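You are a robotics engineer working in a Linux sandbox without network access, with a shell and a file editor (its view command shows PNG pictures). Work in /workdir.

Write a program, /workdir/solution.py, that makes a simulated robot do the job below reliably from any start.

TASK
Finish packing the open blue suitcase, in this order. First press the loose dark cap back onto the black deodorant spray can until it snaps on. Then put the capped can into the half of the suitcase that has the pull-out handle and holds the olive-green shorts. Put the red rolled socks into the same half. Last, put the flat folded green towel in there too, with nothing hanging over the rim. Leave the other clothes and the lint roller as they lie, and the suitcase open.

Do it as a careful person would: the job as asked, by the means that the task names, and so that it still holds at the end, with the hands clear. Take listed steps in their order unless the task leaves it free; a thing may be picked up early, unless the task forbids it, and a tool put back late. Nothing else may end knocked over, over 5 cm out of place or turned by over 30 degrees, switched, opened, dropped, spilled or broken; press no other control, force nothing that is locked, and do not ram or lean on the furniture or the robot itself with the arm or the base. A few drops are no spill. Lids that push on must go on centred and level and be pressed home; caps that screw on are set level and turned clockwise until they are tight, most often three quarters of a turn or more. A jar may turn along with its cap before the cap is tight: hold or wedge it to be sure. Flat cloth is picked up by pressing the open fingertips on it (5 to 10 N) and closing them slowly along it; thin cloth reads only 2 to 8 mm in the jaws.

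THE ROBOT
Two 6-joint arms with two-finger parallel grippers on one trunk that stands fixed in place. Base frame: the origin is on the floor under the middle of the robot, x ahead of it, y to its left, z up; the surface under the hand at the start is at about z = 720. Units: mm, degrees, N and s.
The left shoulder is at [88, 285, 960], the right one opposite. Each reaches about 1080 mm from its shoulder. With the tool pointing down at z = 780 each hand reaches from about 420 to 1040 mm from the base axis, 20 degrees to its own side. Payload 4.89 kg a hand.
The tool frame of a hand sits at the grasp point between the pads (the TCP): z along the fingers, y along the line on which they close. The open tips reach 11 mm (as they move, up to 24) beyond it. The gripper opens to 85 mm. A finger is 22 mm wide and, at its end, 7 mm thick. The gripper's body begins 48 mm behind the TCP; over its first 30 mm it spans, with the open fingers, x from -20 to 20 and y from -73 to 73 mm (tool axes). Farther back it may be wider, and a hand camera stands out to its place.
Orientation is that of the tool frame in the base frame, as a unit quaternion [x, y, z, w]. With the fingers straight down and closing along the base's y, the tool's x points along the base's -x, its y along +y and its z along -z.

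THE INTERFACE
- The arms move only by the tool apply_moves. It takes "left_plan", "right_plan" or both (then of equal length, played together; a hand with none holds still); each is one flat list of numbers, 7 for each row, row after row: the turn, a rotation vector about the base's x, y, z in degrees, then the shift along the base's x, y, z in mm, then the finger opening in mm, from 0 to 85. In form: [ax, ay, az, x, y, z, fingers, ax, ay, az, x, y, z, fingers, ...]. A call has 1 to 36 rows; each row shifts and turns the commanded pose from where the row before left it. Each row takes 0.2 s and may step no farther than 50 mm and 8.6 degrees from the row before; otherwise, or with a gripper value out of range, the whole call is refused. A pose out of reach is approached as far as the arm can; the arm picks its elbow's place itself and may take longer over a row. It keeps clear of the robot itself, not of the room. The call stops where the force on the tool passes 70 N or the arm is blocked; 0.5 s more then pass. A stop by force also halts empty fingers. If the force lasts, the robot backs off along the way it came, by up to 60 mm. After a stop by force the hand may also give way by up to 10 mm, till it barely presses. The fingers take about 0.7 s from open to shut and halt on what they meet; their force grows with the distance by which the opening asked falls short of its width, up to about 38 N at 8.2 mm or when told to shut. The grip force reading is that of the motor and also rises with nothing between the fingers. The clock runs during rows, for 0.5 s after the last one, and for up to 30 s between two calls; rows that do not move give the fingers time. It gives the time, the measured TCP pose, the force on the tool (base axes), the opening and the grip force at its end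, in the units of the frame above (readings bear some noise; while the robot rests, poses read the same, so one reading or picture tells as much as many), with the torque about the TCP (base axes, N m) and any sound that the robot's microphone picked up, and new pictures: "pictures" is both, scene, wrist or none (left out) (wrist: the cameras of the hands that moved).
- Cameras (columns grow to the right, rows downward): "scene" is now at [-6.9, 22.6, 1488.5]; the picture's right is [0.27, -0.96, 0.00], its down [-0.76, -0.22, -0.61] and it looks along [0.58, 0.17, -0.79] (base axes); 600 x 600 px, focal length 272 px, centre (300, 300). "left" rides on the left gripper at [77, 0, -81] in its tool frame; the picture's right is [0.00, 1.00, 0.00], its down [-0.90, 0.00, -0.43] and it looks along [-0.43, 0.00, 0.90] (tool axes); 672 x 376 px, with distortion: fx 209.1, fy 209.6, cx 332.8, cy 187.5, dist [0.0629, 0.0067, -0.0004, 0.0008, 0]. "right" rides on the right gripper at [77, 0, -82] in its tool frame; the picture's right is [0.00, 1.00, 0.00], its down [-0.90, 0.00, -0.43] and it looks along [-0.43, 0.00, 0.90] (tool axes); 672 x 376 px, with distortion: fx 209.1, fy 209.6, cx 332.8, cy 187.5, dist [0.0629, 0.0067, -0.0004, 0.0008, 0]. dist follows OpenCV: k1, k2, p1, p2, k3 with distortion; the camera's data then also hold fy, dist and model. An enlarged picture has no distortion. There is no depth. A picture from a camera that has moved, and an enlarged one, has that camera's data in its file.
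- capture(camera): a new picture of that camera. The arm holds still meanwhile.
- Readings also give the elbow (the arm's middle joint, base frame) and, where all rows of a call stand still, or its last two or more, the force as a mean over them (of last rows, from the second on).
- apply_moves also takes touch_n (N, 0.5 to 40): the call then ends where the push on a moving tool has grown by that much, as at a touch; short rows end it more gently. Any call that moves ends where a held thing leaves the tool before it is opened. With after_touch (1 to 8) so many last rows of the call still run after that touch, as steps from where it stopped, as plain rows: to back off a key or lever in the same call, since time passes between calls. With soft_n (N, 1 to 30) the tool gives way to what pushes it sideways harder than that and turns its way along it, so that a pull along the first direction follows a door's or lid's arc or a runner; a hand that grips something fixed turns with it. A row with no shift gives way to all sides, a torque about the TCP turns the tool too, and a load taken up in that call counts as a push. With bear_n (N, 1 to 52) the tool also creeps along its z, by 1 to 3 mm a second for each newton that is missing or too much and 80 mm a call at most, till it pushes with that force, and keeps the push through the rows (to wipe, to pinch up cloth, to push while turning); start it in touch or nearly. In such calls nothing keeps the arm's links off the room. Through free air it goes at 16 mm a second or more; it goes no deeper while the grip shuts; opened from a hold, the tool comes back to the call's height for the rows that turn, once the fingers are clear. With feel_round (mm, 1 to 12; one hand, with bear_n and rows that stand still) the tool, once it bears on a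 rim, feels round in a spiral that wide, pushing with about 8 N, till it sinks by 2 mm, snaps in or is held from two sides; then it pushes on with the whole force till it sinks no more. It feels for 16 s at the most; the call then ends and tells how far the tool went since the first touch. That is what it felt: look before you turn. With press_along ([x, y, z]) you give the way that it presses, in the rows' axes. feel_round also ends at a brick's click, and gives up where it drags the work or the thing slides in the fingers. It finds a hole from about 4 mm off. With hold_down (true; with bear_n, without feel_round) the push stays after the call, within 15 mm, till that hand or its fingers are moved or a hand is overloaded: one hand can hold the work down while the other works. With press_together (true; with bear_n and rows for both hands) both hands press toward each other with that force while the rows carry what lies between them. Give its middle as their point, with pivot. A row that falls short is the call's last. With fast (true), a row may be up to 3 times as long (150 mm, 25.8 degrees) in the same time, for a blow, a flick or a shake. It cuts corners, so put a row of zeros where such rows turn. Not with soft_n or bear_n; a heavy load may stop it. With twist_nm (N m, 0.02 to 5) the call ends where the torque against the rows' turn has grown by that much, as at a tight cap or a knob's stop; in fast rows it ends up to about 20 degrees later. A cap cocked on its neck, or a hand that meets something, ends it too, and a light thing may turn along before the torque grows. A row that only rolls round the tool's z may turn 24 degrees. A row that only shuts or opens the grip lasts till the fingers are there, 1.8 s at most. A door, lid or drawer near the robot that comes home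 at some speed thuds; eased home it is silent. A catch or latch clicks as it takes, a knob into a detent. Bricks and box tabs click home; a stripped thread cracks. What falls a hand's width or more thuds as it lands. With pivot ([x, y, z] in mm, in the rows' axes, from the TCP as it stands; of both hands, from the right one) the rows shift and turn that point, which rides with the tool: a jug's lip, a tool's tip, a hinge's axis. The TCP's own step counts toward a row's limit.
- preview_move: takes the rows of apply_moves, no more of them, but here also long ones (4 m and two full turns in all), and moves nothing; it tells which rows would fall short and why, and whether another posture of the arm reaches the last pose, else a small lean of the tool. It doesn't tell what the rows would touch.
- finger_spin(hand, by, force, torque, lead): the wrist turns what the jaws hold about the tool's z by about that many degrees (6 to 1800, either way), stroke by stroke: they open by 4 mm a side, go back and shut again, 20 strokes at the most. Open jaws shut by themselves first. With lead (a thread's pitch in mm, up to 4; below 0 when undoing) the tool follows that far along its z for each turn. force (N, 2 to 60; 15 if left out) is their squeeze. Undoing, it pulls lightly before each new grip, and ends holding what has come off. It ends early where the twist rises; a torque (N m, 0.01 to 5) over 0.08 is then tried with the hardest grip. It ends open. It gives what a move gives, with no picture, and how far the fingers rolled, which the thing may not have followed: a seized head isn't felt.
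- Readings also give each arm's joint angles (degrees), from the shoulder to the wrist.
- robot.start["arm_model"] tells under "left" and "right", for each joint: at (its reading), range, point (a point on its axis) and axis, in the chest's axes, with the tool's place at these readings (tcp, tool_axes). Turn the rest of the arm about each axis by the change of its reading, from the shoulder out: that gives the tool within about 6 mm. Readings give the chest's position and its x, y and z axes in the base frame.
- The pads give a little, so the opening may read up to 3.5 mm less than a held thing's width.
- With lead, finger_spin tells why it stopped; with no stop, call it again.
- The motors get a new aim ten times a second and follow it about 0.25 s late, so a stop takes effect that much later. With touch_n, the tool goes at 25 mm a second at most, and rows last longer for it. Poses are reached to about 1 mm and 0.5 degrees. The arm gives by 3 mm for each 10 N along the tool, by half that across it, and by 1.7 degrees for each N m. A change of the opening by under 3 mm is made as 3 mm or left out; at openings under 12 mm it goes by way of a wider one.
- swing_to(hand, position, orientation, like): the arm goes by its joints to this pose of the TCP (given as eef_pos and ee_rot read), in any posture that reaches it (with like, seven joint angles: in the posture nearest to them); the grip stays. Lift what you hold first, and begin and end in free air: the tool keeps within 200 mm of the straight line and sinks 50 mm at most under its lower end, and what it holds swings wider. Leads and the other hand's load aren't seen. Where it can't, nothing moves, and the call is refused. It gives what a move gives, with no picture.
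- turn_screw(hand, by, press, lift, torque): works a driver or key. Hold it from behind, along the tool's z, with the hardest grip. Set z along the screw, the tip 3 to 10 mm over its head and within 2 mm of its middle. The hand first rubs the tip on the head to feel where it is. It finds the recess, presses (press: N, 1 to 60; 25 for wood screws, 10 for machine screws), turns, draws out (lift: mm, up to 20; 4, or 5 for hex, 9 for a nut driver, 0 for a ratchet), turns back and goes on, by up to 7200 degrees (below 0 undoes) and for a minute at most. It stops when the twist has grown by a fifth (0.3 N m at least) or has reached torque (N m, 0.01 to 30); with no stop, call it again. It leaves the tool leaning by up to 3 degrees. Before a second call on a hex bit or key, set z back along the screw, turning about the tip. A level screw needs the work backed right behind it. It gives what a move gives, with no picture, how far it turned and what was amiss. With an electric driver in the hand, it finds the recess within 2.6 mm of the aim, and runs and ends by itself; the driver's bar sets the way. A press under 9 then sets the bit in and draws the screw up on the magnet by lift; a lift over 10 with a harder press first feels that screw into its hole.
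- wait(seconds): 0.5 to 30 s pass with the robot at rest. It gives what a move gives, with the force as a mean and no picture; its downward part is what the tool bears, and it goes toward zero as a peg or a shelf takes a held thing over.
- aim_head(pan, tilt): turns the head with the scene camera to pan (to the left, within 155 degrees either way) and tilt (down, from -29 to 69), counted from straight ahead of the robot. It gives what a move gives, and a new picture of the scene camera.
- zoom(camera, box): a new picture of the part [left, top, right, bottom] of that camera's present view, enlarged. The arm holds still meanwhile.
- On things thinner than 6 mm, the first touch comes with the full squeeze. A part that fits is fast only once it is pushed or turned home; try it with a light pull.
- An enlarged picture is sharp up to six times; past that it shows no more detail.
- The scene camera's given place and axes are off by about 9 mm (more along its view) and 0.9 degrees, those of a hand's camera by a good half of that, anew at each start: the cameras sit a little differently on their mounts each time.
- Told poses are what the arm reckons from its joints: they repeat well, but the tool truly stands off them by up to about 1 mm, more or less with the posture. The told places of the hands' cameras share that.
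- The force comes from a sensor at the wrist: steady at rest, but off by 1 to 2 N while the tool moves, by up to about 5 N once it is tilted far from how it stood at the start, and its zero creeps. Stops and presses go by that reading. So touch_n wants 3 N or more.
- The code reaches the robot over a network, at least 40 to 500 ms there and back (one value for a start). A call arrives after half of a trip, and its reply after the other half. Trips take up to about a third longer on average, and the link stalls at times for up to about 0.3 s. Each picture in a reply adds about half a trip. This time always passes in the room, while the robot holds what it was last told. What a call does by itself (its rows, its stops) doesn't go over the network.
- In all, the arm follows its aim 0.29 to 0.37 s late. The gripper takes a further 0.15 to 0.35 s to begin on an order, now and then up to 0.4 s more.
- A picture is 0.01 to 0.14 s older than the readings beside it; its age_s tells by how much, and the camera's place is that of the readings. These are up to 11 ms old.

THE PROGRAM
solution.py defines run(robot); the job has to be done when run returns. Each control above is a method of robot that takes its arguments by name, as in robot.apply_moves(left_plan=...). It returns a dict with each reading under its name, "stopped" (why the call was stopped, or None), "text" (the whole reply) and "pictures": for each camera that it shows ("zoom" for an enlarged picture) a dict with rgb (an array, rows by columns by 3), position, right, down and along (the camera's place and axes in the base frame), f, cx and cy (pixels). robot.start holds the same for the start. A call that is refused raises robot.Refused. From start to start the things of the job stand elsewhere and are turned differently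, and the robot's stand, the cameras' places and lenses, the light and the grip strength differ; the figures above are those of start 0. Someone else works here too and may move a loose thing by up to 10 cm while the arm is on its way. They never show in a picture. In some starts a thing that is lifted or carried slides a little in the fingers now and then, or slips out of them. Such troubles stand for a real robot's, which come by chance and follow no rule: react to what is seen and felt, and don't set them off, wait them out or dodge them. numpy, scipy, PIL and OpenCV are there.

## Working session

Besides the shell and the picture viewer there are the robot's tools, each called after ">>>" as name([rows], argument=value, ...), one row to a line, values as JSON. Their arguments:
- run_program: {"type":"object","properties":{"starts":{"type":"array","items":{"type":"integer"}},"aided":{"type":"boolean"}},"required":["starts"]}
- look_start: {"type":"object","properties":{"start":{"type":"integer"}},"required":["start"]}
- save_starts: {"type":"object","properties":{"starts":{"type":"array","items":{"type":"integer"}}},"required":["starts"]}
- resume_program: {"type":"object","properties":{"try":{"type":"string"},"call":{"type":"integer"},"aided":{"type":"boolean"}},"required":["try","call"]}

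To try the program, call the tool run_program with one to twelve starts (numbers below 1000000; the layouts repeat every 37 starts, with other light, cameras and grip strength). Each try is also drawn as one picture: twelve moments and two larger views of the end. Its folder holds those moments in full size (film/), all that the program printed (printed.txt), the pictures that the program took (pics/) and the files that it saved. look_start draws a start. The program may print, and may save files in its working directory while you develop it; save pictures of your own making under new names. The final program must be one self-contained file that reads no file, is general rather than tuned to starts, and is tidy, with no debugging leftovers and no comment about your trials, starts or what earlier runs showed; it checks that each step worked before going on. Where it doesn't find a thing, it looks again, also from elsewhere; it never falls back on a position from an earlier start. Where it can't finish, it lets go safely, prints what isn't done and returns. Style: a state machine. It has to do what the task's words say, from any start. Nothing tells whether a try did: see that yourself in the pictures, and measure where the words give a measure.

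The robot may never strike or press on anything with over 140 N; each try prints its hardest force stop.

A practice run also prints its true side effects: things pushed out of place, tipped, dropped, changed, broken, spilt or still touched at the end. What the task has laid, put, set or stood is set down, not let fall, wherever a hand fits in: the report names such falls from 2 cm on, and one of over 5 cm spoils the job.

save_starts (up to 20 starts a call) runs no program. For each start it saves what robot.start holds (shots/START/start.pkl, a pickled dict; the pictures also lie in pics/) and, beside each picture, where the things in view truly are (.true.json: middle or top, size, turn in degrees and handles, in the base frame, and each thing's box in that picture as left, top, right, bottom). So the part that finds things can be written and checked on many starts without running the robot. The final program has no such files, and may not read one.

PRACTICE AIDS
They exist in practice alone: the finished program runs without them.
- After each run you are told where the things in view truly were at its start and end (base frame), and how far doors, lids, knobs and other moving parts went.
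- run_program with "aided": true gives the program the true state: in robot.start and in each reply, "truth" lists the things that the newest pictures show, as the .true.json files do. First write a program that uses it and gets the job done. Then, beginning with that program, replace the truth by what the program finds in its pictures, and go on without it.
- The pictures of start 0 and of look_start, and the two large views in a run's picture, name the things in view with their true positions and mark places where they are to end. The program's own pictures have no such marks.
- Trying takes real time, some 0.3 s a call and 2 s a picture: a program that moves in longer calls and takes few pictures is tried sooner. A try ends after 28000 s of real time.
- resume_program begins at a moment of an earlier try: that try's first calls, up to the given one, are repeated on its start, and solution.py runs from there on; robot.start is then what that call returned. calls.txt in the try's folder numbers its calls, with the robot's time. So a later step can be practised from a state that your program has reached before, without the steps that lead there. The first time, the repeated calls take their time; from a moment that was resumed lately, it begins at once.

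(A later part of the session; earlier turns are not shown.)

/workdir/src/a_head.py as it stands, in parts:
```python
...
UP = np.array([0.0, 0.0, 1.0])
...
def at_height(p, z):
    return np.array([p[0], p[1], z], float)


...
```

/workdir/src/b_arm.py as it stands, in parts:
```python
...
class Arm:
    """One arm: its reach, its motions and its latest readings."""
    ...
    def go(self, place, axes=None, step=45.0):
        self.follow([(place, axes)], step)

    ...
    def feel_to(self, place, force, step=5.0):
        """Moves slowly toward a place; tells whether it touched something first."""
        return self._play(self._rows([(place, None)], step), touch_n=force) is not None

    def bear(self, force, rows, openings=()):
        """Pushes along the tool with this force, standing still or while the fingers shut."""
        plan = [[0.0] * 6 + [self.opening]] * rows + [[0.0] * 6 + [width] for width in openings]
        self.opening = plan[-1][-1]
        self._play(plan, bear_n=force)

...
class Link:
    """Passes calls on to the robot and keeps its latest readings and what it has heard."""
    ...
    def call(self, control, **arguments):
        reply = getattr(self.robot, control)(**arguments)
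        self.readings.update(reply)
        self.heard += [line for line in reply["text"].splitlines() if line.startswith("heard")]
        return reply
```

>>> run_program(starts=[0,1,2,3,12,13], aided=true)

```text
start 0: the program ran to its end; ended at 157 s after 110 calls; force stops 0; side effects: none; picture: runs/010_start0/film.png
truly, at the start (base frame, mm): deodorant can middle [242.0, 136.0, 797.0], turned -142.0 degrees; suitcase middle [511.0, -134.0, 780.0], turned -90.0 degrees; clean rolled socks middle [700.0, 120.0, 748.0]; folded towel middle [352.0, 650.0, 725.0], its own corners [[457.0, 801.0, 723.0], [449.0, 799.0, 729.0], [450.0, 501.0, 728.0], [453.0, 503.0, 723.0]], 53% lying open; baggage label middle [528.0, 67.0, 816.0], its own corners [[497.0, 66.0, 794.0], [568.0, 69.0, 798.0], [537.0, 67.0, 829.0], [514.0, 67.0, 835.0]], 24% lying open; suitcase pull handle middle [407.0, -148.0, 734.0], slid to 0.0 (shut 0.0, open 400.0); olive shorts middle [331.0, -106.0, 770.0], its own corners (two of the hem, then the upper outer ends) [[258.0, 11.0, 792.0], [258.0, -207.0, 756.0], [416.0, -184.0, 747.0], [373.0, 26.0, 747.0]], the middle of its top edge [374.0, -105.0, 747.0], 27% lying open; back left castor middle [802.0, 11.0, 754.0], turned to 2.2 degrees (shut 0.0, open 360.0); back left wheel middle [822.0, 1.0, 754.0], turned to -0.0 degrees (shut 0.0, open 360.0); lid middle [350.0, 110.0, 741.0], turned -90.0 degrees; dirt-bike t-shirt middle [539.0, 327.0, 726.0], its own corners (two of the hem, then the upper outer ends) [[229.0, 272.0, 731.0], [228.0, 269.0, 727.0], [728.0, 295.0, 725.0], [708.0, 422.0, 732.0]], the middle of its top edge [808.0, 373.0, 722.0], 51% lying open; grey lint roller roll middle [532.0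, 213.0, 748.0], turned to -0.7 degrees (shut 0.0, open 360.0)
truly, at the end (base frame, mm): deodorant can middle [695.0, -166.0, 770.0], turned -180.0 degrees; suitcase middle [511.0, -134.0, 780.0], turned -90.0 degrees; clean rolled socks middle [696.0, -28.0, 774.0]; folded towel middle [534.0, -130.0, 762.0], its own corners [[627.0, -84.0, 749.0], [592.0, -28.0, 749.0], [638.0, -238.0, 749.0], [481.0, -206.0, 749.0]], 38% lying open; lock-side suitcase hook middle [355.0, -760.0, 815.0], turned to 90.0 degrees (shut 0.0, open 90.0); suitcase lid middle [512.0, -553.0, 750.0], turned to 180.0 degrees (shut 0.0, open 180.0); wheel-side suitcase hook middle [710.0, -760.0, 815.0], turned to 90.0 degrees (shut 0.0, open 90.0)
truly, parts that move: suitcase pull handle slides from 0 (shut) to 400 (open) mm: 0 at the start, 0 to 0 on the way, 0 at the end; back left castor turns from 0 (shut) to 360 (open) degrees: 2.2 at the start, 2.2 to 2.3 on the way, 2.3 at the end; back left wheel turns from 0 (shut) to 360 (open) degrees: -0 at the start, -0 to -0 on the way, -0 at the end; grey lint roller roll turns from 0 (shut) to 360 (open) degrees: -0.7 at the start, -0.7 to -0.7 on the way, -0.7 at the end; suitcase lid turns from 0 (shut) to 180 (open) degrees: 180 at the start, 180 to 180 on the way, 180 at the end; first lock dial turns from 0 (shut) to 324 (open) degrees: 144 at the start, 144 to 144 on the way, 144 at the end; second lock dial turns from 0 (shut) to 324 (open) degrees: 72 at the start, 72 to 72 on the way, 72 at the end; pull handle release button slides from 0 (shut) to 4 (open) mm: -0 at the start, -0 to -0 on the way, -0 at the end
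cap gap 15.4 100
seat True -0.1
press 15 ['heard: snap'] -1.4
can grasp left 190 41
can down True 769.4
socks left 15 105
socks bed 10 225
socks down True 779.9
towel width 8.4
towel width 7.6
end State.DONE 157.1

start 1: the program ran to its end; ended at 70 s after 59 calls; force stops 0; side effects: none; picture: runs/010_start1/film.png
truly, at the start (base frame, mm): deodorant can middle [332.0, 85.0, 797.0], turned -23.0 degrees; suitcase middle [561.0, -184.0, 780.0], turned -90.0 degrees; clean rolled socks middle [750.0, 70.0, 748.0]; folded towel middle [402.0, 600.0, 725.0], its own corners [[507.0, 751.0, 723.0], [499.0, 749.0, 729.0], [500.0, 451.0, 728.0], [503.0, 453.0, 723.0]], 53% lying open; baggage label middle [578.0, 17.0, 816.0], its own corners [[547.0, 16.0, 794.0], [618.0, 19.0, 798.0], [587.0, 17.0, 829.0], [564.0, 17.0, 835.0]], 24% lying open; lint roller middle [505.0, 158.0, 745.0], turned -86.0 degrees; grey lint roller roll middle [582.0, 163.0, 748.0], turned to -0.7 degrees (shut 0.0, open 360.0); dirt-bike t-shirt middle [589.0, 277.0, 726.0], its own corners (two of the hem, then the upper outer ends) [[279.0, 222.0, 731.0], [278.0, 219.0, 727.0], [778.0, 245.0, 725.0], [758.0, 372.0, 732.0]], the middle of its top edge [858.0, 323.0, 722.0], 51% lying open; third lock dial middle [407.0, 2.0, 782.0], turned to 252.0 degrees (shut 0.0, open 324.0); second lock dial middle [392.0, 2.0, 782.0], turned to 72.0 degrees (shut 0.0, open 324.0); lid middle [400.0, 60.0, 741.0], turned -90.0 degrees; first lock dial middle [378.0, 2.0, 782.0], turned to 144.0 degrees (shut 0.0, open 324.0); back right wheel middle [872.0, -345.0, 754.0], turned to 0.0 degrees (shut 0.0, open 360.0); suitcase pull handle middle [457.0, -198.0, 734.0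], slid to 0.0 (shut 0.0, open 400.0)
truly, at the end (base frame, mm): deodorant can middle [333.0, 86.0, 797.0], turned -22.0 degrees; suitcase middle [561.0, -184.0, 780.0], turned -90.0 degrees; clean rolled socks middle [750.0, 70.0, 748.0]; folded towel middle [402.0, 600.0, 725.0], its own corners [[507.0, 751.0, 723.0], [499.0, 749.0, 729.0], [500.0, 451.0, 728.0], [503.0, 453.0, 723.0]], 53% lying open; lock-side suitcase hook middle [405.0, -810.0, 815.0], turned to 90.0 degrees (shut 0.0, open 90.0); suitcase lid middle [562.0, -603.0, 750.0], turned to 180.0 degrees (shut 0.0, open 180.0)
truly, parts that move: grey lint roller roll turns from 0 (shut) to 360 (open) degrees: -0.7 at the start, -0.7 to -0.7 on the way, -0.7 at the end; third lock dial turns from 0 (shut) to 324 (open) degrees: 252 at the start, 252 to 252 on the way, 252 at the end; second lock dial turns from 0 (shut) to 324 (open) degrees: 72 at the start, 72 to 72 on the way, 72 at the end; first lock dial turns from 0 (shut) to 324 (open) degrees: 144 at the start, 144 to 144 on the way, 144 at the end; back right wheel turns from 0 (shut) to 360 (open) degrees: 0 at the start, 0 to 0 on the way, 0 at the end; suitcase pull handle slides from 0 (shut) to 400 (open) mm: 0 at the start, 0 to 0 on the way, 0 at the end; suitcase lid turns from 0 (shut) to 180 (open) degrees: 180 at the start, 180 to 180 on the way, 180 at the end; pull handle release button slides from 0 (shut) to 4 (open) mm: -0 at the start, -0 to -0 on the way, -0 at the end
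cap gap 6.8 115
seat True -0.3
press 52 [] -9.2
  ! seat_cap 61.0 Failed no snap, upright
end State.TAKE_CAP 69.4

start 2: the program ran to its end; ended at 74 s after 59 calls; force stops 0; side effects: none; picture: runs/010_start2/film.png
truly, at the start (base frame, mm): deodorant can middle [329.0, 92.0, 797.0], turned 165.0 degrees; suitcase middle [611.0, -184.0, 780.0], turned -90.0 degrees; clean rolled socks middle [800.0, 70.0, 748.0]; folded towel middle [452.0, 600.0, 725.0], its own corners [[557.0, 751.0, 723.0], [549.0, 749.0, 729.0], [550.0, 451.0, 728.0], [553.0, 453.0, 723.0]], 53% lying open; baggage label middle [628.0, 17.0, 816.0], its own corners [[597.0, 16.0, 794.0], [668.0, 19.0, 798.0], [637.0, 17.0, 829.0], [614.0, 17.0, 835.0]], 24% lying open; olive shorts middle [431.0, -156.0, 770.0], its own corners (two of the hem, then the upper outer ends) [[358.0, -39.0, 792.0], [358.0, -257.0, 756.0], [516.0, -234.0, 747.0], [473.0, -24.0, 747.0]], the middle of its top edge [474.0, -155.0, 747.0], 27% lying open; lint roller middle [555.0, 158.0, 745.0], turned -86.0 degrees; grey lint roller roll middle [632.0, 163.0, 748.0], turned to -0.7 degrees (shut 0.0, open 360.0); first lock dial middle [428.0, 2.0, 782.0], turned to 144.0 degrees (shut 0.0, open 324.0); suitcase pull handle middle [507.0, -198.0, 734.0], slid to 0.0 (shut 0.0, open 400.0); lid middle [450.0, 60.0, 741.0], turned -90.0 degrees; dirt-bike t-shirt middle [639.0, 277.0, 726.0], its own corners (two of the hem, then the upper outer ends) [[329.0, 222.0, 731.0], [328.0, 219.0, 727.0], [828.0, 245.0, 725.0], [808.0, 371.0, 732.0]], the middle of its top edge [908.0, 323.0, 722.0], 51% lying open; pull handle release button middle [325.0, -198.0, 734.0], slid to -0.0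 (shut 0.0, open 4.0)
truly, at the end (base frame, mm): deodorant can middle [329.0, 93.0, 797.0], turned 164.0 degrees; suitcase middle [611.0, -184.0, 780.0], turned -90.0 degrees; clean rolled socks middle [800.0, 70.0, 748.0]; folded towel middle [452.0, 600.0, 725.0], its own corners [[557.0, 751.0, 723.0], [549.0, 749.0, 729.0], [550.0, 451.0, 728.0], [553.0, 453.0, 723.0]], 53% lying open; lock-side suitcase hook middle [455.0, -810.0, 815.0], turned to 90.0 degrees (shut 0.0, open 90.0); suitcase lid middle [612.0, -603.0, 750.0], turned to 180.0 degrees (shut 0.0, open 180.0)
truly, parts that move: grey lint roller roll turns from 0 (shut) to 360 (open) degrees: -0.7 at the start, -0.7 to -0.7 on the way, -0.7 at the end; first lock dial turns from 0 (shut) to 324 (open) degrees: 144 at the start, 144 to 144 on the way, 144 at the end; suitcase pull handle slides from 0 (shut) to 400 (open) mm: 0 at the start, 0 to 0 on the way, 0 at the end; pull handle release button slides from 0 (shut) to 4 (open) mm: -0 at the start, -0 to -0 on the way, -0 at the end; suitcase lid turns from 0 (shut) to 180 (open) degrees: 180 at the start, 180 to 180 on the way, 180 at the end; second lock dial turns from 0 (shut) to 324 (open) degrees: 72 at the start, 72 to 72 on the way, 72 at the end; third lock dial turns from 0 (shut) to 324 (open) degrees: 252 at the start, 252 to 252 on the way, 252 at the end; lock-side suitcase hook turns from 0 (shut) to 90 (open) degrees: 90 at the start, 90 to 90 on the way, 90 at the end
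cap gap 15.4 100
seat True -0.2
press 52 [] -8.7
  ! seat_cap 63.7 Failed no snap, upright
end State.TAKE_CAP 73.0

start 3: the program crashed; ended at 6 s after 6 calls; force stops 0; side effects: none; picture: runs/010_start3/film.png
truly, at the start (base frame, mm): deodorant can middle [296.0, 78.0, 797.0], turned 7.0 degrees; suitcase middle [561.0, -184.0, 780.0], turned -90.0 degrees; clean rolled socks middle [750.0, 70.0, 748.0]; folded towel middle [402.0, 600.0, 725.0], its own corners [[507.0, 751.0, 723.0], [499.0, 749.0, 729.0], [500.0, 451.0, 728.0], [503.0, 453.0, 723.0]], 53% lying open; dirt-bike t-shirt middle [589.0, 277.0, 726.0], its own corners (two of the hem, then the upper outer ends) [[279.0, 222.0, 731.0], [278.0, 219.0, 727.0], [778.0, 245.0, 725.0], [758.0, 372.0, 732.0]], the middle of its top edge [858.0, 323.0, 722.0], 51% lying open; grey lint roller roll middle [582.0, 163.0, 748.0], turned to -0.7 degrees (shut 0.0, open 360.0); lint roller middle [505.0, 158.0, 745.0], turned -86.0 degrees; olive shorts middle [381.0, -156.0, 770.0], its own corners (two of the hem, then the upper outer ends) [[308.0, -39.0, 792.0], [308.0, -257.0, 756.0], [466.0, -234.0, 747.0], [423.0, -24.0, 747.0]], the middle of its top edge [424.0, -155.0, 747.0], 27% lying open; baggage label middle [578.0, 17.0, 816.0], its own corners [[547.0, 16.0, 794.0], [618.0, 19.0, 798.0], [587.0, 17.0, 829.0], [564.0, 17.0, 835.0]], 24% lying open; suitcase pull handle middle [457.0, -198.0, 734.0], slid to 0.0 (shut 0.0, open 400.0)
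truly, at the end (base frame, mm): deodorant can middle [296.0, 78.0, 797.0], turned 7.0 degrees; suitcase middle [561.0, -184.0, 780.0], turned -90.0 degrees; clean rolled socks middle [750.0, 70.0, 748.0]; folded towel middle [402.0, 600.0, 725.0], its own corners [[507.0, 751.0, 723.0], [499.0, 749.0, 729.0], [500.0, 451.0, 728.0], [503.0, 453.0, 723.0]], 53% lying open; lock-side suitcase hook middle [405.0, -810.0, 815.0], turned to 90.0 degrees (shut 0.0, open 90.0); suitcase lid middle [562.0, -603.0, 750.0], turned to 180.0 degrees (shut 0.0, open 180.0)
truly, parts that move: grey lint roller roll turns from 0 (shut) to 360 (open) degrees: -0.7 at the start, -0.7 to -0.7 on the way, -0.7 at the end; suitcase pull handle slides from 0 (shut) to 400 (open) mm: 0 at the start, 0 to 0 on the way, 0 at the end; suitcase lid turns from 0 (shut) to 180 (open) degrees: 180 at the start, 180 to 180 on the way, 180 at the end; lock-side suitcase hook turns from 0 (shut) to 90 (open) degrees: 90 at the start, 90 to 90 on the way, 90 at the end
  ! survey 5.1 KeyError 'lid'
Traceback (most recent call last):
  File "solution.py", line 618, in run
    _run(_Logged(robot))
    ~~~~^^^^^^^^^^^^^^^^
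  File "solution.py", line 588, in run
    Job(robot).run()
    ~~~~~~~~~~~~~~^^
  File "solution.py", line 374, in run
    state = getattr(self, state.name.lower())()
  File "solution.py", line 613, in g
    try: return fn(self)
                ~~^^^^^^
  File "solution.py", line 400, in survey
    self.can, self.cap = self.eyes.find('can'), self.eyes.find('cap')
                                                ~~~~~~~~~~~~~~^^^^^^^
  File "solution.py", line 349, in find
    s.shot('scene'); t = s.thing(name); return t
                         ~~~~~~~^^^^^^
  File "solution.py", line 331, in thing
    t = s.known[NAMES[name]]; c = np.array(t['centre'], float)
        ~~~~~~~^^^^^^^^^^^^^
KeyError: 'lid'

start 12: the program crashed; ended at 6 s after 6 calls; force stops 0; side effects: none; picture: runs/010_start12/film.png
truly, at the start (base frame, mm): deodorant can middle [281.0, 124.0, 797.0], turned 161.0 degrees; suitcase middle [511.0, -134.0, 780.0], turned -90.0 degrees; clean rolled socks middle [700.0, 120.0, 748.0]; folded towel middle [352.0, 650.0, 725.0], its own corners [[457.0, 801.0, 723.0], [449.0, 799.0, 729.0], [450.0, 501.0, 728.0], [453.0, 503.0, 723.0]], 53% lying open; baggage label middle [528.0, 67.0, 816.0], its own corners [[497.0, 66.0, 794.0], [568.0, 69.0, 798.0], [537.0, 67.0, 829.0], [514.0, 67.0, 835.0]], 24% lying open; suitcase pull handle middle [407.0, -148.0, 734.0], slid to 0.0 (shut 0.0, open 400.0); olive shorts middle [331.0, -106.0, 770.0], its own corners (two of the hem, then the upper outer ends) [[258.0, 11.0, 792.0], [258.0, -207.0, 756.0], [416.0, -184.0, 747.0], [373.0, 26.0, 747.0]], the middle of its top edge [374.0, -105.0, 747.0], 27% lying open; grey lint roller roll middle [532.0, 213.0, 748.0], turned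 to -0.7 degrees (shut 0.0, open 360.0); lint roller middle [455.0, 208.0, 745.0], turned -86.0 degrees; dirt-bike t-shirt middle [539.0, 327.0, 726.0], its own corners (two of the hem, then the upper outer ends) [[229.0, 272.0, 731.0], [228.0, 269.0, 727.0], [728.0, 295.0, 725.0], [708.0, 422.0, 732.0]], the middle of its top edge [808.0, 373.0, 722.0], 51% lying open; first lock dial middle [328.0, 52.0, 782.0], turned to 144.0 degrees (shut 0.0, open 324.0)
truly, at the end (base frame, mm): deodorant can middle [281.0, 124.0, 797.0], turned 161.0 degrees; suitcase middle [511.0, -134.0, 780.0], turned -90.0 degrees; clean rolled socks middle [700.0, 120.0, 748.0]; folded towel middle [352.0, 650.0, 725.0], its own corners [[457.0, 801.0, 723.0], [449.0, 799.0, 729.0], [450.0, 501.0, 728.0], [453.0, 503.0, 723.0]], 53% lying open; lock-side suitcase hook middle [355.0, -760.0, 815.0], turned to 90.0 degrees (shut 0.0, open 90.0); suitcase lid middle [512.0, -553.0, 750.0], turned to 180.0 degrees (shut 0.0, open 180.0); wheel-side suitcase hook middle [710.0, -760.0, 815.0], turned to 90.0 degrees (shut 0.0, open 90.0)
truly, parts that move: suitcase pull handle slides from 0 (shut) to 400 (open) mm: 0 at the start, 0 to 0 on the way, 0 at the end; grey lint roller roll turns from 0 (shut) to 360 (open) degrees: -0.7 at the start, -0.7 to -0.7 on the way, -0.7 at the end; first lock dial turns from 0 (shut) to 324 (open) degrees: 144 at the start, 144 to 144 on the way, 144 at the end; suitcase lid turns from 0 (shut) to 180 (open) degrees: 180 at the start, 180 to 180 on the way, 180 at the end; lock-side suitcase hook turns from 0 (shut) to 90 (open) degrees: 90 at the start, 90 to 90 on the way, 90 at the end; wheel-side suitcase hook turns from 0 (shut) to 90 (open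) degrees: 90 at the start, 90 to 90 on the way, 90 at the end
  ! survey 5.6 KeyError 'lid'
Traceback (most recent call last):
  File "solution.py", line 618, in run
    _run(_Logged(robot))
    ~~~~^^^^^^^^^^^^^^^^
  File "solution.py", line 588, in run
    Job(robot).run()
    ~~~~~~~~~~~~~~^^
  File "solution.py", line 374, in run
    state = getattr(self, state.name.lower())()
  File "solution.py", line 613, in g
    try: return fn(self)
                ~~^^^^^^
  File "solution.py", line 400, in survey
    self.can, self.cap = self.eyes.find('can'), self.eyes.find('cap')
                                                ~~~~~~~~~~~~~~^^^^^^^
  File "solution.py", line 349, in find
    s.shot('scene'); t = s.thing(name); return t
                         ~~~~~~~^^^^^^
  File "solution.py", line 331, in thing
    t = s.known[NAMES[name]]; c = np.array(t['centre'], float)
        ~~~~~~~^^^^^^^^^^^^^
KeyError: 'lid'

start 13: the program crashed; ended at 6 s after 6 calls; force stops 0; side effects: none; picture: runs/010_start13/film.png
truly, at the start (base frame, mm): deodorant can middle [229.0, 136.0, 797.0], turned 115.0 degrees; suitcase middle [511.0, -134.0, 780.0], turned -90.0 degrees; clean rolled socks middle [700.0, 120.0, 748.0]; folded towel middle [352.0, 650.0, 725.0], its own corners [[457.0, 801.0, 723.0], [449.0, 799.0, 729.0], [450.0, 501.0, 728.0], [453.0, 503.0, 723.0]], 53% lying open; baggage label middle [528.0, 67.0, 816.0], its own corners [[497.0, 66.0, 794.0], [568.0, 69.0, 798.0], [537.0, 67.0, 829.0], [514.0, 67.0, 835.0]], 24% lying open; suitcase pull handle middle [407.0, -148.0, 734.0], slid to 0.0 (shut 0.0, open 400.0); olive shorts middle [331.0, -106.0, 770.0], its own corners (two of the hem, then the upper outer ends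) [[258.0, 11.0, 792.0], [258.0, -207.0, 756.0], [416.0, -184.0, 747.0], [373.0, 26.0, 747.0]], the middle of its top edge [374.0, -105.0, 747.0], 27% lying open; dirt-bike t-shirt middle [539.0, 327.0, 726.0], its own corners (two of the hem, then the upper outer ends) [[229.0, 272.0, 731.0], [228.0, 269.0, 727.0], [728.0, 295.0, 725.0], [708.0, 422.0, 732.0]], the middle of its top edge [808.0, 373.0, 722.0], 51% lying open; flower-print t-shirt middle [716.0, 660.0, 739.0], its own corners (two of the hem, then the upper outer ends) [[741.0, 697.0, 727.0], [588.0, 736.0, 761.0], [625.0, 617.0, 742.0], [873.0, 687.0, 732.0]], the middle of its top edge [860.0, 597.0, 722.0], 22% lying open; grey lint roller roll middle [532.0, 213.0, 748.0], turned to -0.7 degrees (shut 0.0, open 360.0); trousers middle [718.0, 760.0, 769.0], its own corners (two of the hem, then the upper outer ends) [[580.0, 622.0, 786.0], [757.0, 588.0, 801.0], [800.0, 796.0, 740.0], [599.0, 892.0, 735.0]], the middle of its top edge [750.0, 834.0, 769.0], 21% lying open; lint roller middle [455.0, 208.0, 745.0], turned -86.0 degrees; back left castor middle [802.0, 11.0, 754.0], turned to 2.2 degrees (shut 0.0, open 360.0); back left wheel middle [822.0, 1.0, 754.0], turned to -0.0 degrees (shut 0.0, open 360.0)
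truly, at the end (base frame, mm): deodorant can middle [229.0, 136.0, 797.0], turned 115.0 degrees; suitcase middle [511.0, -134.0, 780.0], turned -90.0 degrees; clean rolled socks middle [700.0, 120.0, 748.0]; folded towel middle [352.0, 650.0, 725.0], its own corners [[457.0, 801.0, 723.0], [449.0, 799.0, 729.0], [450.0, 501.0, 728.0], [453.0, 503.0, 723.0]], 53% lying open; lock-side suitcase hook middle [355.0, -760.0, 815.0], turned to 90.0 degrees (shut 0.0, open 90.0); suitcase lid middle [512.0, -553.0, 750.0], turned to 180.0 degrees (shut 0.0, open 180.0); wheel-side suitcase hook middle [710.0, -760.0, 815.0], turned to 90.0 degrees (shut 0.0, open 90.0)
truly, parts that move: suitcase pull handle slides from 0 (shut) to 400 (open) mm: 0 at the start, 0 to 0 on the way, 0 at the end; grey lint roller roll turns from 0 (shut) to 360 (open) degrees: -0.7 at the start, -0.7 to -0.7 on the way, -0.7 at the end; back left castor turns from 0 (shut) to 360 (open) degrees: 2.2 at the start, 2.2 to 2.2 on the way, 2.2 at the end; back left wheel turns from 0 (shut) to 360 (open) degrees: -0 at the start, -0 to -0 on the way, -0 at the end; suitcase lid turns from 0 (shut) to 180 (open) degrees: 180 at the start, 180 to 180 on the way, 180 at the end; lock-side suitcase hook turns from 0 (shut) to 90 (open) degrees: 90 at the start, 90 to 90 on the way, 90 at the end; wheel-side suitcase hook turns from 0 (shut) to 90 (open) degrees: 90 at the start, 90 to 90 on the way, 90 at the end
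  ! survey 5.2 KeyError 'lid'
Traceback (most recent call last):
  File "solution.py", line 618, in run
    _run(_Logged(robot))
    ~~~~^^^^^^^^^^^^^^^^
  File "solution.py", line 588, in run
    Job(robot).run()
    ~~~~~~~~~~~~~~^^
  File "solution.py", line 374, in run
    state = getattr(self, state.name.lower())()
  File "solution.py", line 613, in g
    try: return fn(self)
                ~~^^^^^^
  File "solution.py", line 400, in survey
    self.can, self.cap = self.eyes.find('can'), self.eyes.find('cap')
                                                ~~~~~~~~~~~~~~^^^^^^^
  File "solution.py", line 349, in find
    s.shot('scene'); t = s.thing(name); return t
                         ~~~~~~~^^^^^^
  File "solution.py", line 331, in thing
    t = s.known[NAMES[name]]; c = np.array(t['centre'], float)
        ~~~~~~~^^^^^^^^^^^^^
KeyError: 'lid'
```

```bash
cd /workdir; cat > dev/log.py <<'E'
import sys,json
def load(run): return [json.loads(l) for l in open(f'/workdir/runs/{run}/log.jsonl')]
SHORT={'deodorant can':'can','lid':'cap','clean rolled socks':'socks','folded towel':'towel'}
def show(run,a=0,b=999,hand=None,names=('can','cap')):
    for d in load(run):
        if not a<=d['n']<=b: continue
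        kw=d['kw']; h=hand or ('left' if 'left_plan' in kw or kw.get('camera')=='left' else 'right')
        T=' '.join(f"{SHORT[t['name']]}{[int(v) for v in t['centre']]}t{t.get('tilt','')}" for t in d.get('truth') or [] if SHORT.get(t['name']) in names)
        if d['call'] in('zoom',): print(d['n'],'zoom',kw['camera'],T); continue
        print(d['n'],d['t'],d['state'],d['call'][:7],' '.join(f'{k[:6]}={v}' for k,v in kw.items()),d.get(h+'_eef_pos'),'F',d.get(h+'_contact_force'),'w',d.get(h+'_gripper_width'),d.get(h+'_grasp_force'),(d.get('stopped') or '')[:60],*d['heard'],T)
if __name__=='__main__':
    a=sys.argv; show(a[1],int(a[2]),int(a[3]),a[4] if len(a)>4 and a[4]!='-' else None,a[5].split(',') if len(a)>5 else ('can','cap'))
E
python3 dev/log.py 010_start1 24 54; python3 dev/log.py 010_start2 38 50;  python3 dev/log.py 010_start0 38 48
```

```text
24 24.9 take_cap apply_m right_=1 [399.7, 60.0, 899.8] F [0.2, -0.1, 0.2] w 62.4 0.1  can[332, 85, 797]t0 cap[400, 60, 741]t0
25 29.6 take_cap apply_m right_=20 touch_=4 [400.2, 60.5, 800.0] F [-0.2, -0.5, -0.1] w 62.4 0.0  can[332, 85, 797]t0 cap[400, 60, 741]t0
38 zoom right can[329, 92, 797]t0 cap[342, 16, 946]t0
39 42.3 seat_cap apply_m right_=2 [329.0, 93.0, 929.2] F [0.2, -0.1, 0.3] w 47.3 22.4  can[329, 92, 797]t0 cap[329, 93, 925]t0
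40 43.2 seat_cap apply_m right_=1 [329.1, 91.1, 915.2] F [0.0, 0.4, 0.1] w 47.3 21.9  can[329, 92, 797]t0 cap[329, 91, 911]t0
38 zoom right can[242, 136, 797]t0 cap[255, 61, 945]t0
39 40.0 seat_cap apply_m right_=2 [242.0, 136.0, 929.6] F [0.1, -0.7, -0.3] w 47.1 19.3  can[242, 136, 797]t0 cap[242, 136, 925]t0
40 40.9 seat_cap apply_m right_=1 [242.0, 135.8, 916.7] F [-0.3, 0.1, 0.5] w 47.1 18.5  can[242, 136, 797]t0 cap[242, 136, 911]t0Traceback (most recent call last):
  File "/workdir/dev/log.py", line 12, in <module>
    a=sys.argv; show(a[1],int(a[2]),int(a[3]),a[4] if len(a)>4 and a[4]!='-' else None,a[5].split(',') if len(a)>5 else ('can','cap'))
                ~~~~^^^^^^^^^^^^^^^^^^^^^^^^^^^^^^^^^^^^^^^^^^^^^^^^^^^^^^^^^^^^^^^^^^^^^^^^^^^^^^^^^^^^^^^^^^^^^^^^^^^^^^^^^^^^^^^^^^
  File "/workdir/dev/log.py", line 10, in show
    print(d['n'],d['t'],d['state'],d['call'][:7],' '.join(f'{k[:6]}={v}' for k,v in kw.items()),d.get(h+'_eef_pos'),'F',d.get(h+'_contact_force'),'w',d.get(h+'_gripper_width'),d.get(h+'_grasp_force'),(d.get('stopped') or '')[:60],*d['heard'],T)
                 ~^^^^^
KeyError: 't'
Traceback (most recent call last):
  File "/workdir/dev/log.py", line 12, in <module>
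    a=sys.argv; show(a[1],int(a[2]),int(a[3]),a[4] if len(a)>4 and a[4]!='-' else None,a[5].split(',') if len(a)>5 else ('can','cap'))
                ~~~~^^^^^^^^^^^^^^^^^^^^^^^^^^^^^^^^^^^^^^^^^^^^^^^^^^^^^^^^^^^^^^^^^^^^^^^^^^^^^^^^^^^^^^^^^^^^^^^^^^^^^^^^^^^^^^^^^^
  File "/workdir/dev/log.py", line 10, in show
    print(d['n'],d['t'],d['state'],d['call'][:7],' '.join(f'{k[:6]}={v}' for k,v in kw.items()),d.get(h+'_eef_pos'),'F',d.get(h+'_contact_force'),'w',d.get(h+'_gripper_width'),d.get(h+'_grasp_force'),(d.get('stopped') or '')[:60],*d['heard'],T)
                 ~^^^^^
KeyError: 't'
Traceback (most recent call last):
  File "/workdir/dev/log.py", line 12, in <module>
    a=sys.argv; show(a[1],int(a[2]),int(a[3]),a[4] if len(a)>4 and a[4]!='-' else None,a[5].split(',') if len(a)>5 else ('can','cap'))
                ~~~~^^^^^^^^^^^^^^^^^^^^^^^^^^^^^^^^^^^^^^^^^^^^^^^^^^^^^^^^^^^^^^^^^^^^^^^^^^^^^^^^^^^^^^^^^^^^^^^^^^^^^^^^^^^^^^^^^^
  File "/workdir/dev/log.py", line 10, in show
    print(d['n'],d['t'],d['state'],d['call'][:7],' '.join(f'{k[:6]}={v}' for k,v in kw.items()),d.get(h+'_eef_pos'),'F',d.get(h+'_contact_force'),'w',d.get(h+'_gripper_width'),d.get(h+'_grasp_force'),(d.get('stopped') or '')[:60],*d['heard'],T)
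                 ~^^^^^
KeyError: 't'
```

```bash
cd /workdir; sed -i "s/if d\['call'\] in('zoom',): print(d\['n'\],'zoom',kw\['camera'\],T); continue/if d['call'] in('zoom','capture'): print(d['n'],d['call'],kw['camera'],*d['heard'],T); continue/" dev/log.py; python3 dev/log.py 010_start1 38 54; python3 dev/log.py 010_start2 42 51;  python3 dev/log.py 010_start0 42 48
```

```text
38 zoom right can[332, 85, 797]t0 cap[365, 15, 945]t1
39 40.8 seat_cap apply_m right_=2 [332.3, 84.6, 930.4] F [0.4, -0.3, 0.0] w 47.9 23.4  can[332, 85, 797]t0 cap[333, 84, 926]t1
40 41.7 seat_cap apply_m right_=1 [332.4, 85.5, 915.2] F [0.1, -0.2, 0.2] w 47.9 23.6  can[332, 85, 797]t0 cap[333, 85, 911]t0
41 capture right can[332, 85, 797]t0 cap[333, 85, 910]t0
42 zoom right can[332, 85, 797]t0 cap[333, 85, 910]t0
43 45.4 seat_cap apply_m right_=15 touch_=3.5 [332.5, 85.7, 869.7] F [0.1, -0.1, 1.4] w 47.9 23.0 stopped in row 14 (right hand): the force on the tool change can[333, 85, 797]t0 cap[333, 85, 865]t0
44 capture right can[333, 85, 797]t0 cap[333, 85, 865]t0
45 zoom right can[333, 85, 797]t0 cap[333, 85, 865]t0
46 48.0 seat_cap apply_m right_=8 bear_n=15 [332.4, 86.1, 867.4] F [0.3, -1.6, 14.2] w 47.9 23.6  can[333, 85, 797]t0 cap[333, 86, 865]t0
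47 50.4 seat_cap apply_m right_=8 bear_n=30 [332.6, 86.4, 861.5] F [-1.6, -2.8, 28.2] w 47.6 22.5  can[333, 85, 797]t0 cap[333, 86, 865]t0
48 52.7 seat_cap apply_m right_=8 bear_n=30 [332.6, 86.4, 861.5] F [-1.7, -3.4, 30.9] w 47.6 22.7  can[333, 85, 797]t0 cap[333, 86, 865]t0
49 55.0 seat_cap apply_m right_=8 bear_n=42 [332.7, 86.5, 861.1] F [-2.5, -4.9, 41.3] w 47.9 23.7  can[333, 85, 797]t0 cap[333, 86, 865]t0
50 57.4 seat_cap apply_m right_=8 bear_n=52 [332.8, 86.6, 860.8] F [-2.9, -6.3, 51.9] w 47.9 24.4  can[333, 85, 797]t0 cap[333, 86, 865]t0
51 59.7 seat_cap apply_m right_=1 [332.7, 86.5, 861.1] F [0.2, -0.2, 0.1] w 70.0 0.1  can[333, 86, 797]t0 cap[333, 86, 865]t0
52 61.0 seat_cap apply_m right_=3 [332.1, 85.3, 957.7] F [0.2, -0.4, -0.3] w 70.0 0.1  can[333, 86, 797]t0 cap[333, 86, 865]t0
53 capture right can[333, 86, 797]t0 cap[333, 86, 865]t0
54 63.8 seat_cap wait second=2 [332.1, 85.3, 957.4] F [0.2, -0.4, -0.5] w 70.0 0.0  can[333, 86, 797]t0 cap[333, 86, 865]t0
42 zoom right can[329, 92, 797]t0 cap[329, 91, 911]t0
43 47.1 seat_cap apply_m right_=15 touch_=3.5 [329.2, 92.4, 869.7] F [0.1, -0.1, 0.7] w 47.3 21.9 stopped in row 14 (right hand): the force on the tool change can[329, 92, 797]t0 cap[329, 92, 865]t0
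44 capture right can[329, 92, 797]t0 cap[329, 92, 865]t0
45 zoom right can[329, 92, 797]t0 cap[329, 92, 865]t0
46 49.8 seat_cap apply_m right_=8 bear_n=15 [329.4, 92.9, 869.6] F [-0.4, -3.1, 16.4] w 47.3 21.6  can[329, 92, 797]t0 cap[329, 93, 865]t0
47 52.1 seat_cap apply_m right_=8 bear_n=30 [329.5, 93.5, 862.2] F [-3.0, -2.5, 28.3] w 46.7 21.5  can[330, 93, 797]t1 cap[330, 93, 866]t1
48 54.4 seat_cap apply_m right_=8 bear_n=30 [329.5, 93.6, 862.2] F [-3.4, -2.7, 30.6] w 46.7 21.2  can[330, 93, 797]t1 cap[330, 93, 866]t1
49 56.7 seat_cap apply_m right_=8 bear_n=42 [329.7, 93.9, 862.1] F [-5.2, -5.0, 42.2] w 46.7 22.3  can[330, 93, 797]t1 cap[330, 93, 866]t1
50 59.0 seat_cap apply_m right_=8 bear_n=52 [329.0, 93.6, 861.2] F [-6.6, -8.2, 51.9] w 46.7 22.0  can[330, 93, 797]t0 cap[329, 93, 865]t0
51 61.6 seat_cap apply_m right_=1 [330.9, 94.0, 862.9] F [0.0, 0.1, -0.4] w 69.9 0.1  can[329, 93, 797]t0 cap[329, 93, 865]t0
42 zoom right can[242, 136, 797]t0 cap[242, 137, 911]t0
43 44.5 seat_cap apply_m right_=15 touch_=3.5 [242.5, 136.0, 870.5] F [0.4, 0.1, 0.9] w 47.1 18.8 stopped in row 14 (right hand): the force on the tool change can[242, 136, 797]t0 cap[242, 137, 865]t0
44 capture right can[242, 136, 797]t0 cap[242, 137, 865]t0
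45 zoom right can[242, 136, 797]t0 cap[242, 137, 865]t0
46 47.1 seat_cap apply_m right_=8 bear_n=15 [242.6, 136.6, 869.2] F [-1.3, -2.2, 14.5] w 47.1 19.1  heard: snap can[243, 137, 797]t0 cap[243, 137, 864]t0
47 48.8 seat_cap apply_m right_=1 [242.6, 136.6, 869.2] F [0.2, 0.7, 0.4] w 70.3 0.1  can[243, 137, 797]t0 cap[243, 137, 864]t0
48 50.1 seat_cap apply_m right_=3 [242.2, 136.1, 974.1] F [-0.3, 0.3, -0.6] w 70.3 0.0  can[243, 137, 797]t0 cap[243, 137, 864]t0
```

```bash
cd /workdir; cp solution.py tmp/aided0.py; cat src/a_head.py src/b_arm.py > solution.py; cat >> solution.py <<'E'

def run(robot):
    L = Link(robot); a = Arm(L, 'right'); a.opening = 42.0
    def tell(tag):
        r = L.readings
        print(tag, a.place, r['right_contact_force'], a.width, [l for l in r['text'].splitlines() if not l.startswith(('left', 'right', 'chest', 'head', 't:'))], [(t['name'], t['centre']) for t in r['truth'] if t['name'] in ('lid', 'deodorant can')])
    p = a.place
    a.feel_to(at_height(p, 858), 3.5, 4); tell('touch')
    a.go(a.place + 8 * UP); L.call('wait', seconds=1); tell('up')
    a.feel_to(at_height(p, 858), 3.5, 2); tell('touch')
    a.bear(15, 8); tell('15')
    a.bear(35, 8); tell('35')
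    a.go(a.place + 25 * UP, step=5); L.call('wait', seconds=1); tell('up')
E
```

```text
(no output)
```

>>> resume_program(try="010_start1", call=42, aided=true)

```text
start 1: the program ran to its end; ended at 58 s after 8 calls; force stops 0; side effects: deodorant is still touched; deodorant/cap is still touched; picture: runs/011_start1/film.png
truly, at the start (base frame, mm): deodorant can middle [332.0, 85.0, 797.0], turned -23.0 degrees; suitcase middle [561.0, -184.0, 780.0], turned -90.0 degrees; clean rolled socks middle [750.0, 70.0, 748.0]; folded towel middle [402.0, 600.0, 725.0], its own corners [[507.0, 751.0, 723.0], [499.0, 749.0, 729.0], [500.0, 451.0, 728.0], [503.0, 453.0, 723.0]], 53% lying open; baggage label middle [578.0, 17.0, 816.0], its own corners [[547.0, 16.0, 794.0], [618.0, 19.0, 798.0], [587.0, 17.0, 829.0], [564.0, 17.0, 835.0]], 24% lying open; lint roller middle [505.0, 158.0, 745.0], turned -86.0 degrees; grey lint roller roll middle [582.0, 163.0, 748.0], turned to -0.7 degrees (shut 0.0, open 360.0); dirt-bike t-shirt middle [589.0, 277.0, 726.0], its own corners (two of the hem, then the upper outer ends) [[279.0, 222.0, 731.0], [278.0, 219.0, 727.0], [778.0, 245.0, 725.0], [758.0, 372.0, 732.0]], the middle of its top edge [858.0, 323.0, 722.0], 51% lying open; third lock dial middle [407.0, 2.0, 782.0], turned to 252.0 degrees (shut 0.0, open 324.0); second lock dial middle [392.0, 2.0, 782.0], turned to 72.0 degrees (shut 0.0, open 324.0); lid middle [400.0, 60.0, 741.0], turned -90.0 degrees; first lock dial middle [378.0, 2.0, 782.0], turned to 144.0 degrees (shut 0.0, open 324.0); back right wheel middle [872.0, -345.0, 754.0], turned to 0.0 degrees (shut 0.0, open 360.0); suitcase pull handle middle [457.0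, -198.0, 734.0], slid to 0.0 (shut 0.0, open 400.0)
truly, at the end (base frame, mm): deodorant can middle [333.0, 85.0, 807.0], turned -23.0 degrees; suitcase middle [561.0, -184.0, 780.0], turned -90.0 degrees; clean rolled socks middle [750.0, 70.0, 748.0]; folded towel middle [402.0, 600.0, 725.0], its own corners [[507.0, 751.0, 723.0], [499.0, 749.0, 729.0], [500.0, 451.0, 728.0], [503.0, 453.0, 723.0]], 53% lying open; lid middle [333.0, 85.0, 876.0], turned -92.0 degrees; first lock dial middle [378.0, 2.0, 782.0], turned to 144.0 degrees (shut 0.0, open 324.0); second lock dial middle [392.0, 2.0, 782.0], turned to 72.0 degrees (shut 0.0, open 324.0); third lock dial middle [407.0, 2.0, 782.0], turned to 252.0 degrees (shut 0.0, open 324.0); lint roller middle [505.0, 158.0, 745.0], turned -86.0 degrees; baggage label middle [578.0, 17.0, 816.0], its own corners [[547.0, 16.0, 794.0], [618.0, 19.0, 798.0], [587.0, 17.0, 829.0], [564.0, 17.0, 835.0]], 24% lying open; olive shorts middle [381.0, -156.0, 770.0], its own corners (two of the hem, then the upper outer ends) [[308.0, -39.0, 792.0], [308.0, -257.0, 756.0], [466.0, -234.0, 747.0], [423.0, -24.0, 747.0]], the middle of its top edge [424.0, -155.0, 747.0], 27% lying open; grey lint roller roll middle [582.0, 163.0, 748.0], turned to -0.7 degrees (shut 0.0, open 360.0); pull handle release button middle [275.0, -198.0, 734.0], slid to -0.0 (shut 0.0, open 4.0); suitcase pull handle middle [457.0, -198.0, 734.0], slid to 0.0 (shut 0.0, open 400.0); dirt-bike t-shirt middle [589.0, 277.0, 726.0], its own corners (two of the hem, then the upper outer ends) [[279.0, 222.0, 731.0], [278.0, 219.0, 727.0], [778.0, 245.0, 725.0], [758.0, 372.0, 732.0]], the middle of its top edge [858.0, 323.0, 722.0], 51% lying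 open
truly, parts that move: grey lint roller roll turns from 0 (shut) to 360 (open) degrees: -0.7 at the start, -0.7 to -0.7 on the way, -0.7 at the end; third lock dial turns from 0 (shut) to 324 (open) degrees: 252 at the start, 252 to 252 on the way, 252 at the end; second lock dial turns from 0 (shut) to 324 (open) degrees: 72 at the start, 72 to 72 on the way, 72 at the end; first lock dial turns from 0 (shut) to 324 (open) degrees: 144 at the start, 144 to 144 on the way, 144 at the end; back right wheel turns from 0 (shut) to 360 (open) degrees: 0 at the start, 0 to 0 on the way, 0 at the end; suitcase pull handle slides from 0 (shut) to 400 (open) mm: 0 at the start, 0 to 0 on the way, 0 at the end; suitcase lid turns from 0 (shut) to 180 (open) degrees: 180 at the start, 180 to 180 on the way, 180 at the end; pull handle release button slides from 0 (shut) to 4 (open) mm: -0 at the start, -0 to -0 on the way, -0 at the end
touch [332.5  85.5 869.8] [0.1, -0.1, 1.4] 47.9 ["stopped in row 14 (right hand): the force on the tool changed by as much as was asked; the commanded pose now lies on the row's line, as far along as the tool got"] [('deodorant can', [333.0, 85.0, 797.0]), ('lid', [333.0, 85.0, 865.0])]
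up [332.   85.2 877.7] [0.3, -0.3, -0.5] 47.9 [] [('deodorant can', [333.0, 85.0, 797.0]), ('lid', [332.0, 85.0, 873.0])]
touch [332.3  85.7 869.8] [0.3, -0.2, 0.9] 47.9 ["stopped in row 7 (right hand): the force on the tool changed by as much as was asked; the commanded pose now lies on the row's line, as far along as the tool got"] [('deodorant can', [333.0, 85.0, 797.0]), ('lid', [333.0, 85.0, 865.0])]
15 [332.4  86.1 866.3] [0.2, 0.3, 12.9] 47.9 [] [('deodorant can', [333.0, 85.0, 797.0]), ('lid', [333.0, 86.0, 865.0])]
35 [332.7  86.3 861.4] [-2.0, -3.9, 33.0] 47.9 [] [('deodorant can', [333.0, 86.0, 797.0]), ('lid', [333.0, 86.0, 865.0])]
up [332.2  85.3 871.7] [0.2, -0.3, -1.7] 47.6 [] [('deodorant can', [333.0, 85.0, 807.0]), ('lid', [333.0, 85.0, 876.0])]
```

```bash
cd /workdir
ls runs/010_start0/pics | grep png | tail -22 | tr '\n' ' '; python3 dev/mont.py 3 560 $(ls runs/010_start0/pics/*.png | tail -9)
```

```text
072_left.png 075_left.png 080_left.png 081_scene.png 083_left.png 084_zoom.png 088_left.png 091_left.png 098_left.png 099_scene.png 101_left.png 102_zoom.png 105_left.png 106_zoom.png 112_left.png 114_left.png 115_scene.png 117_scene.png 118_zoom.png 124_left.png 127_scene.png 128_zoom.png 
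```

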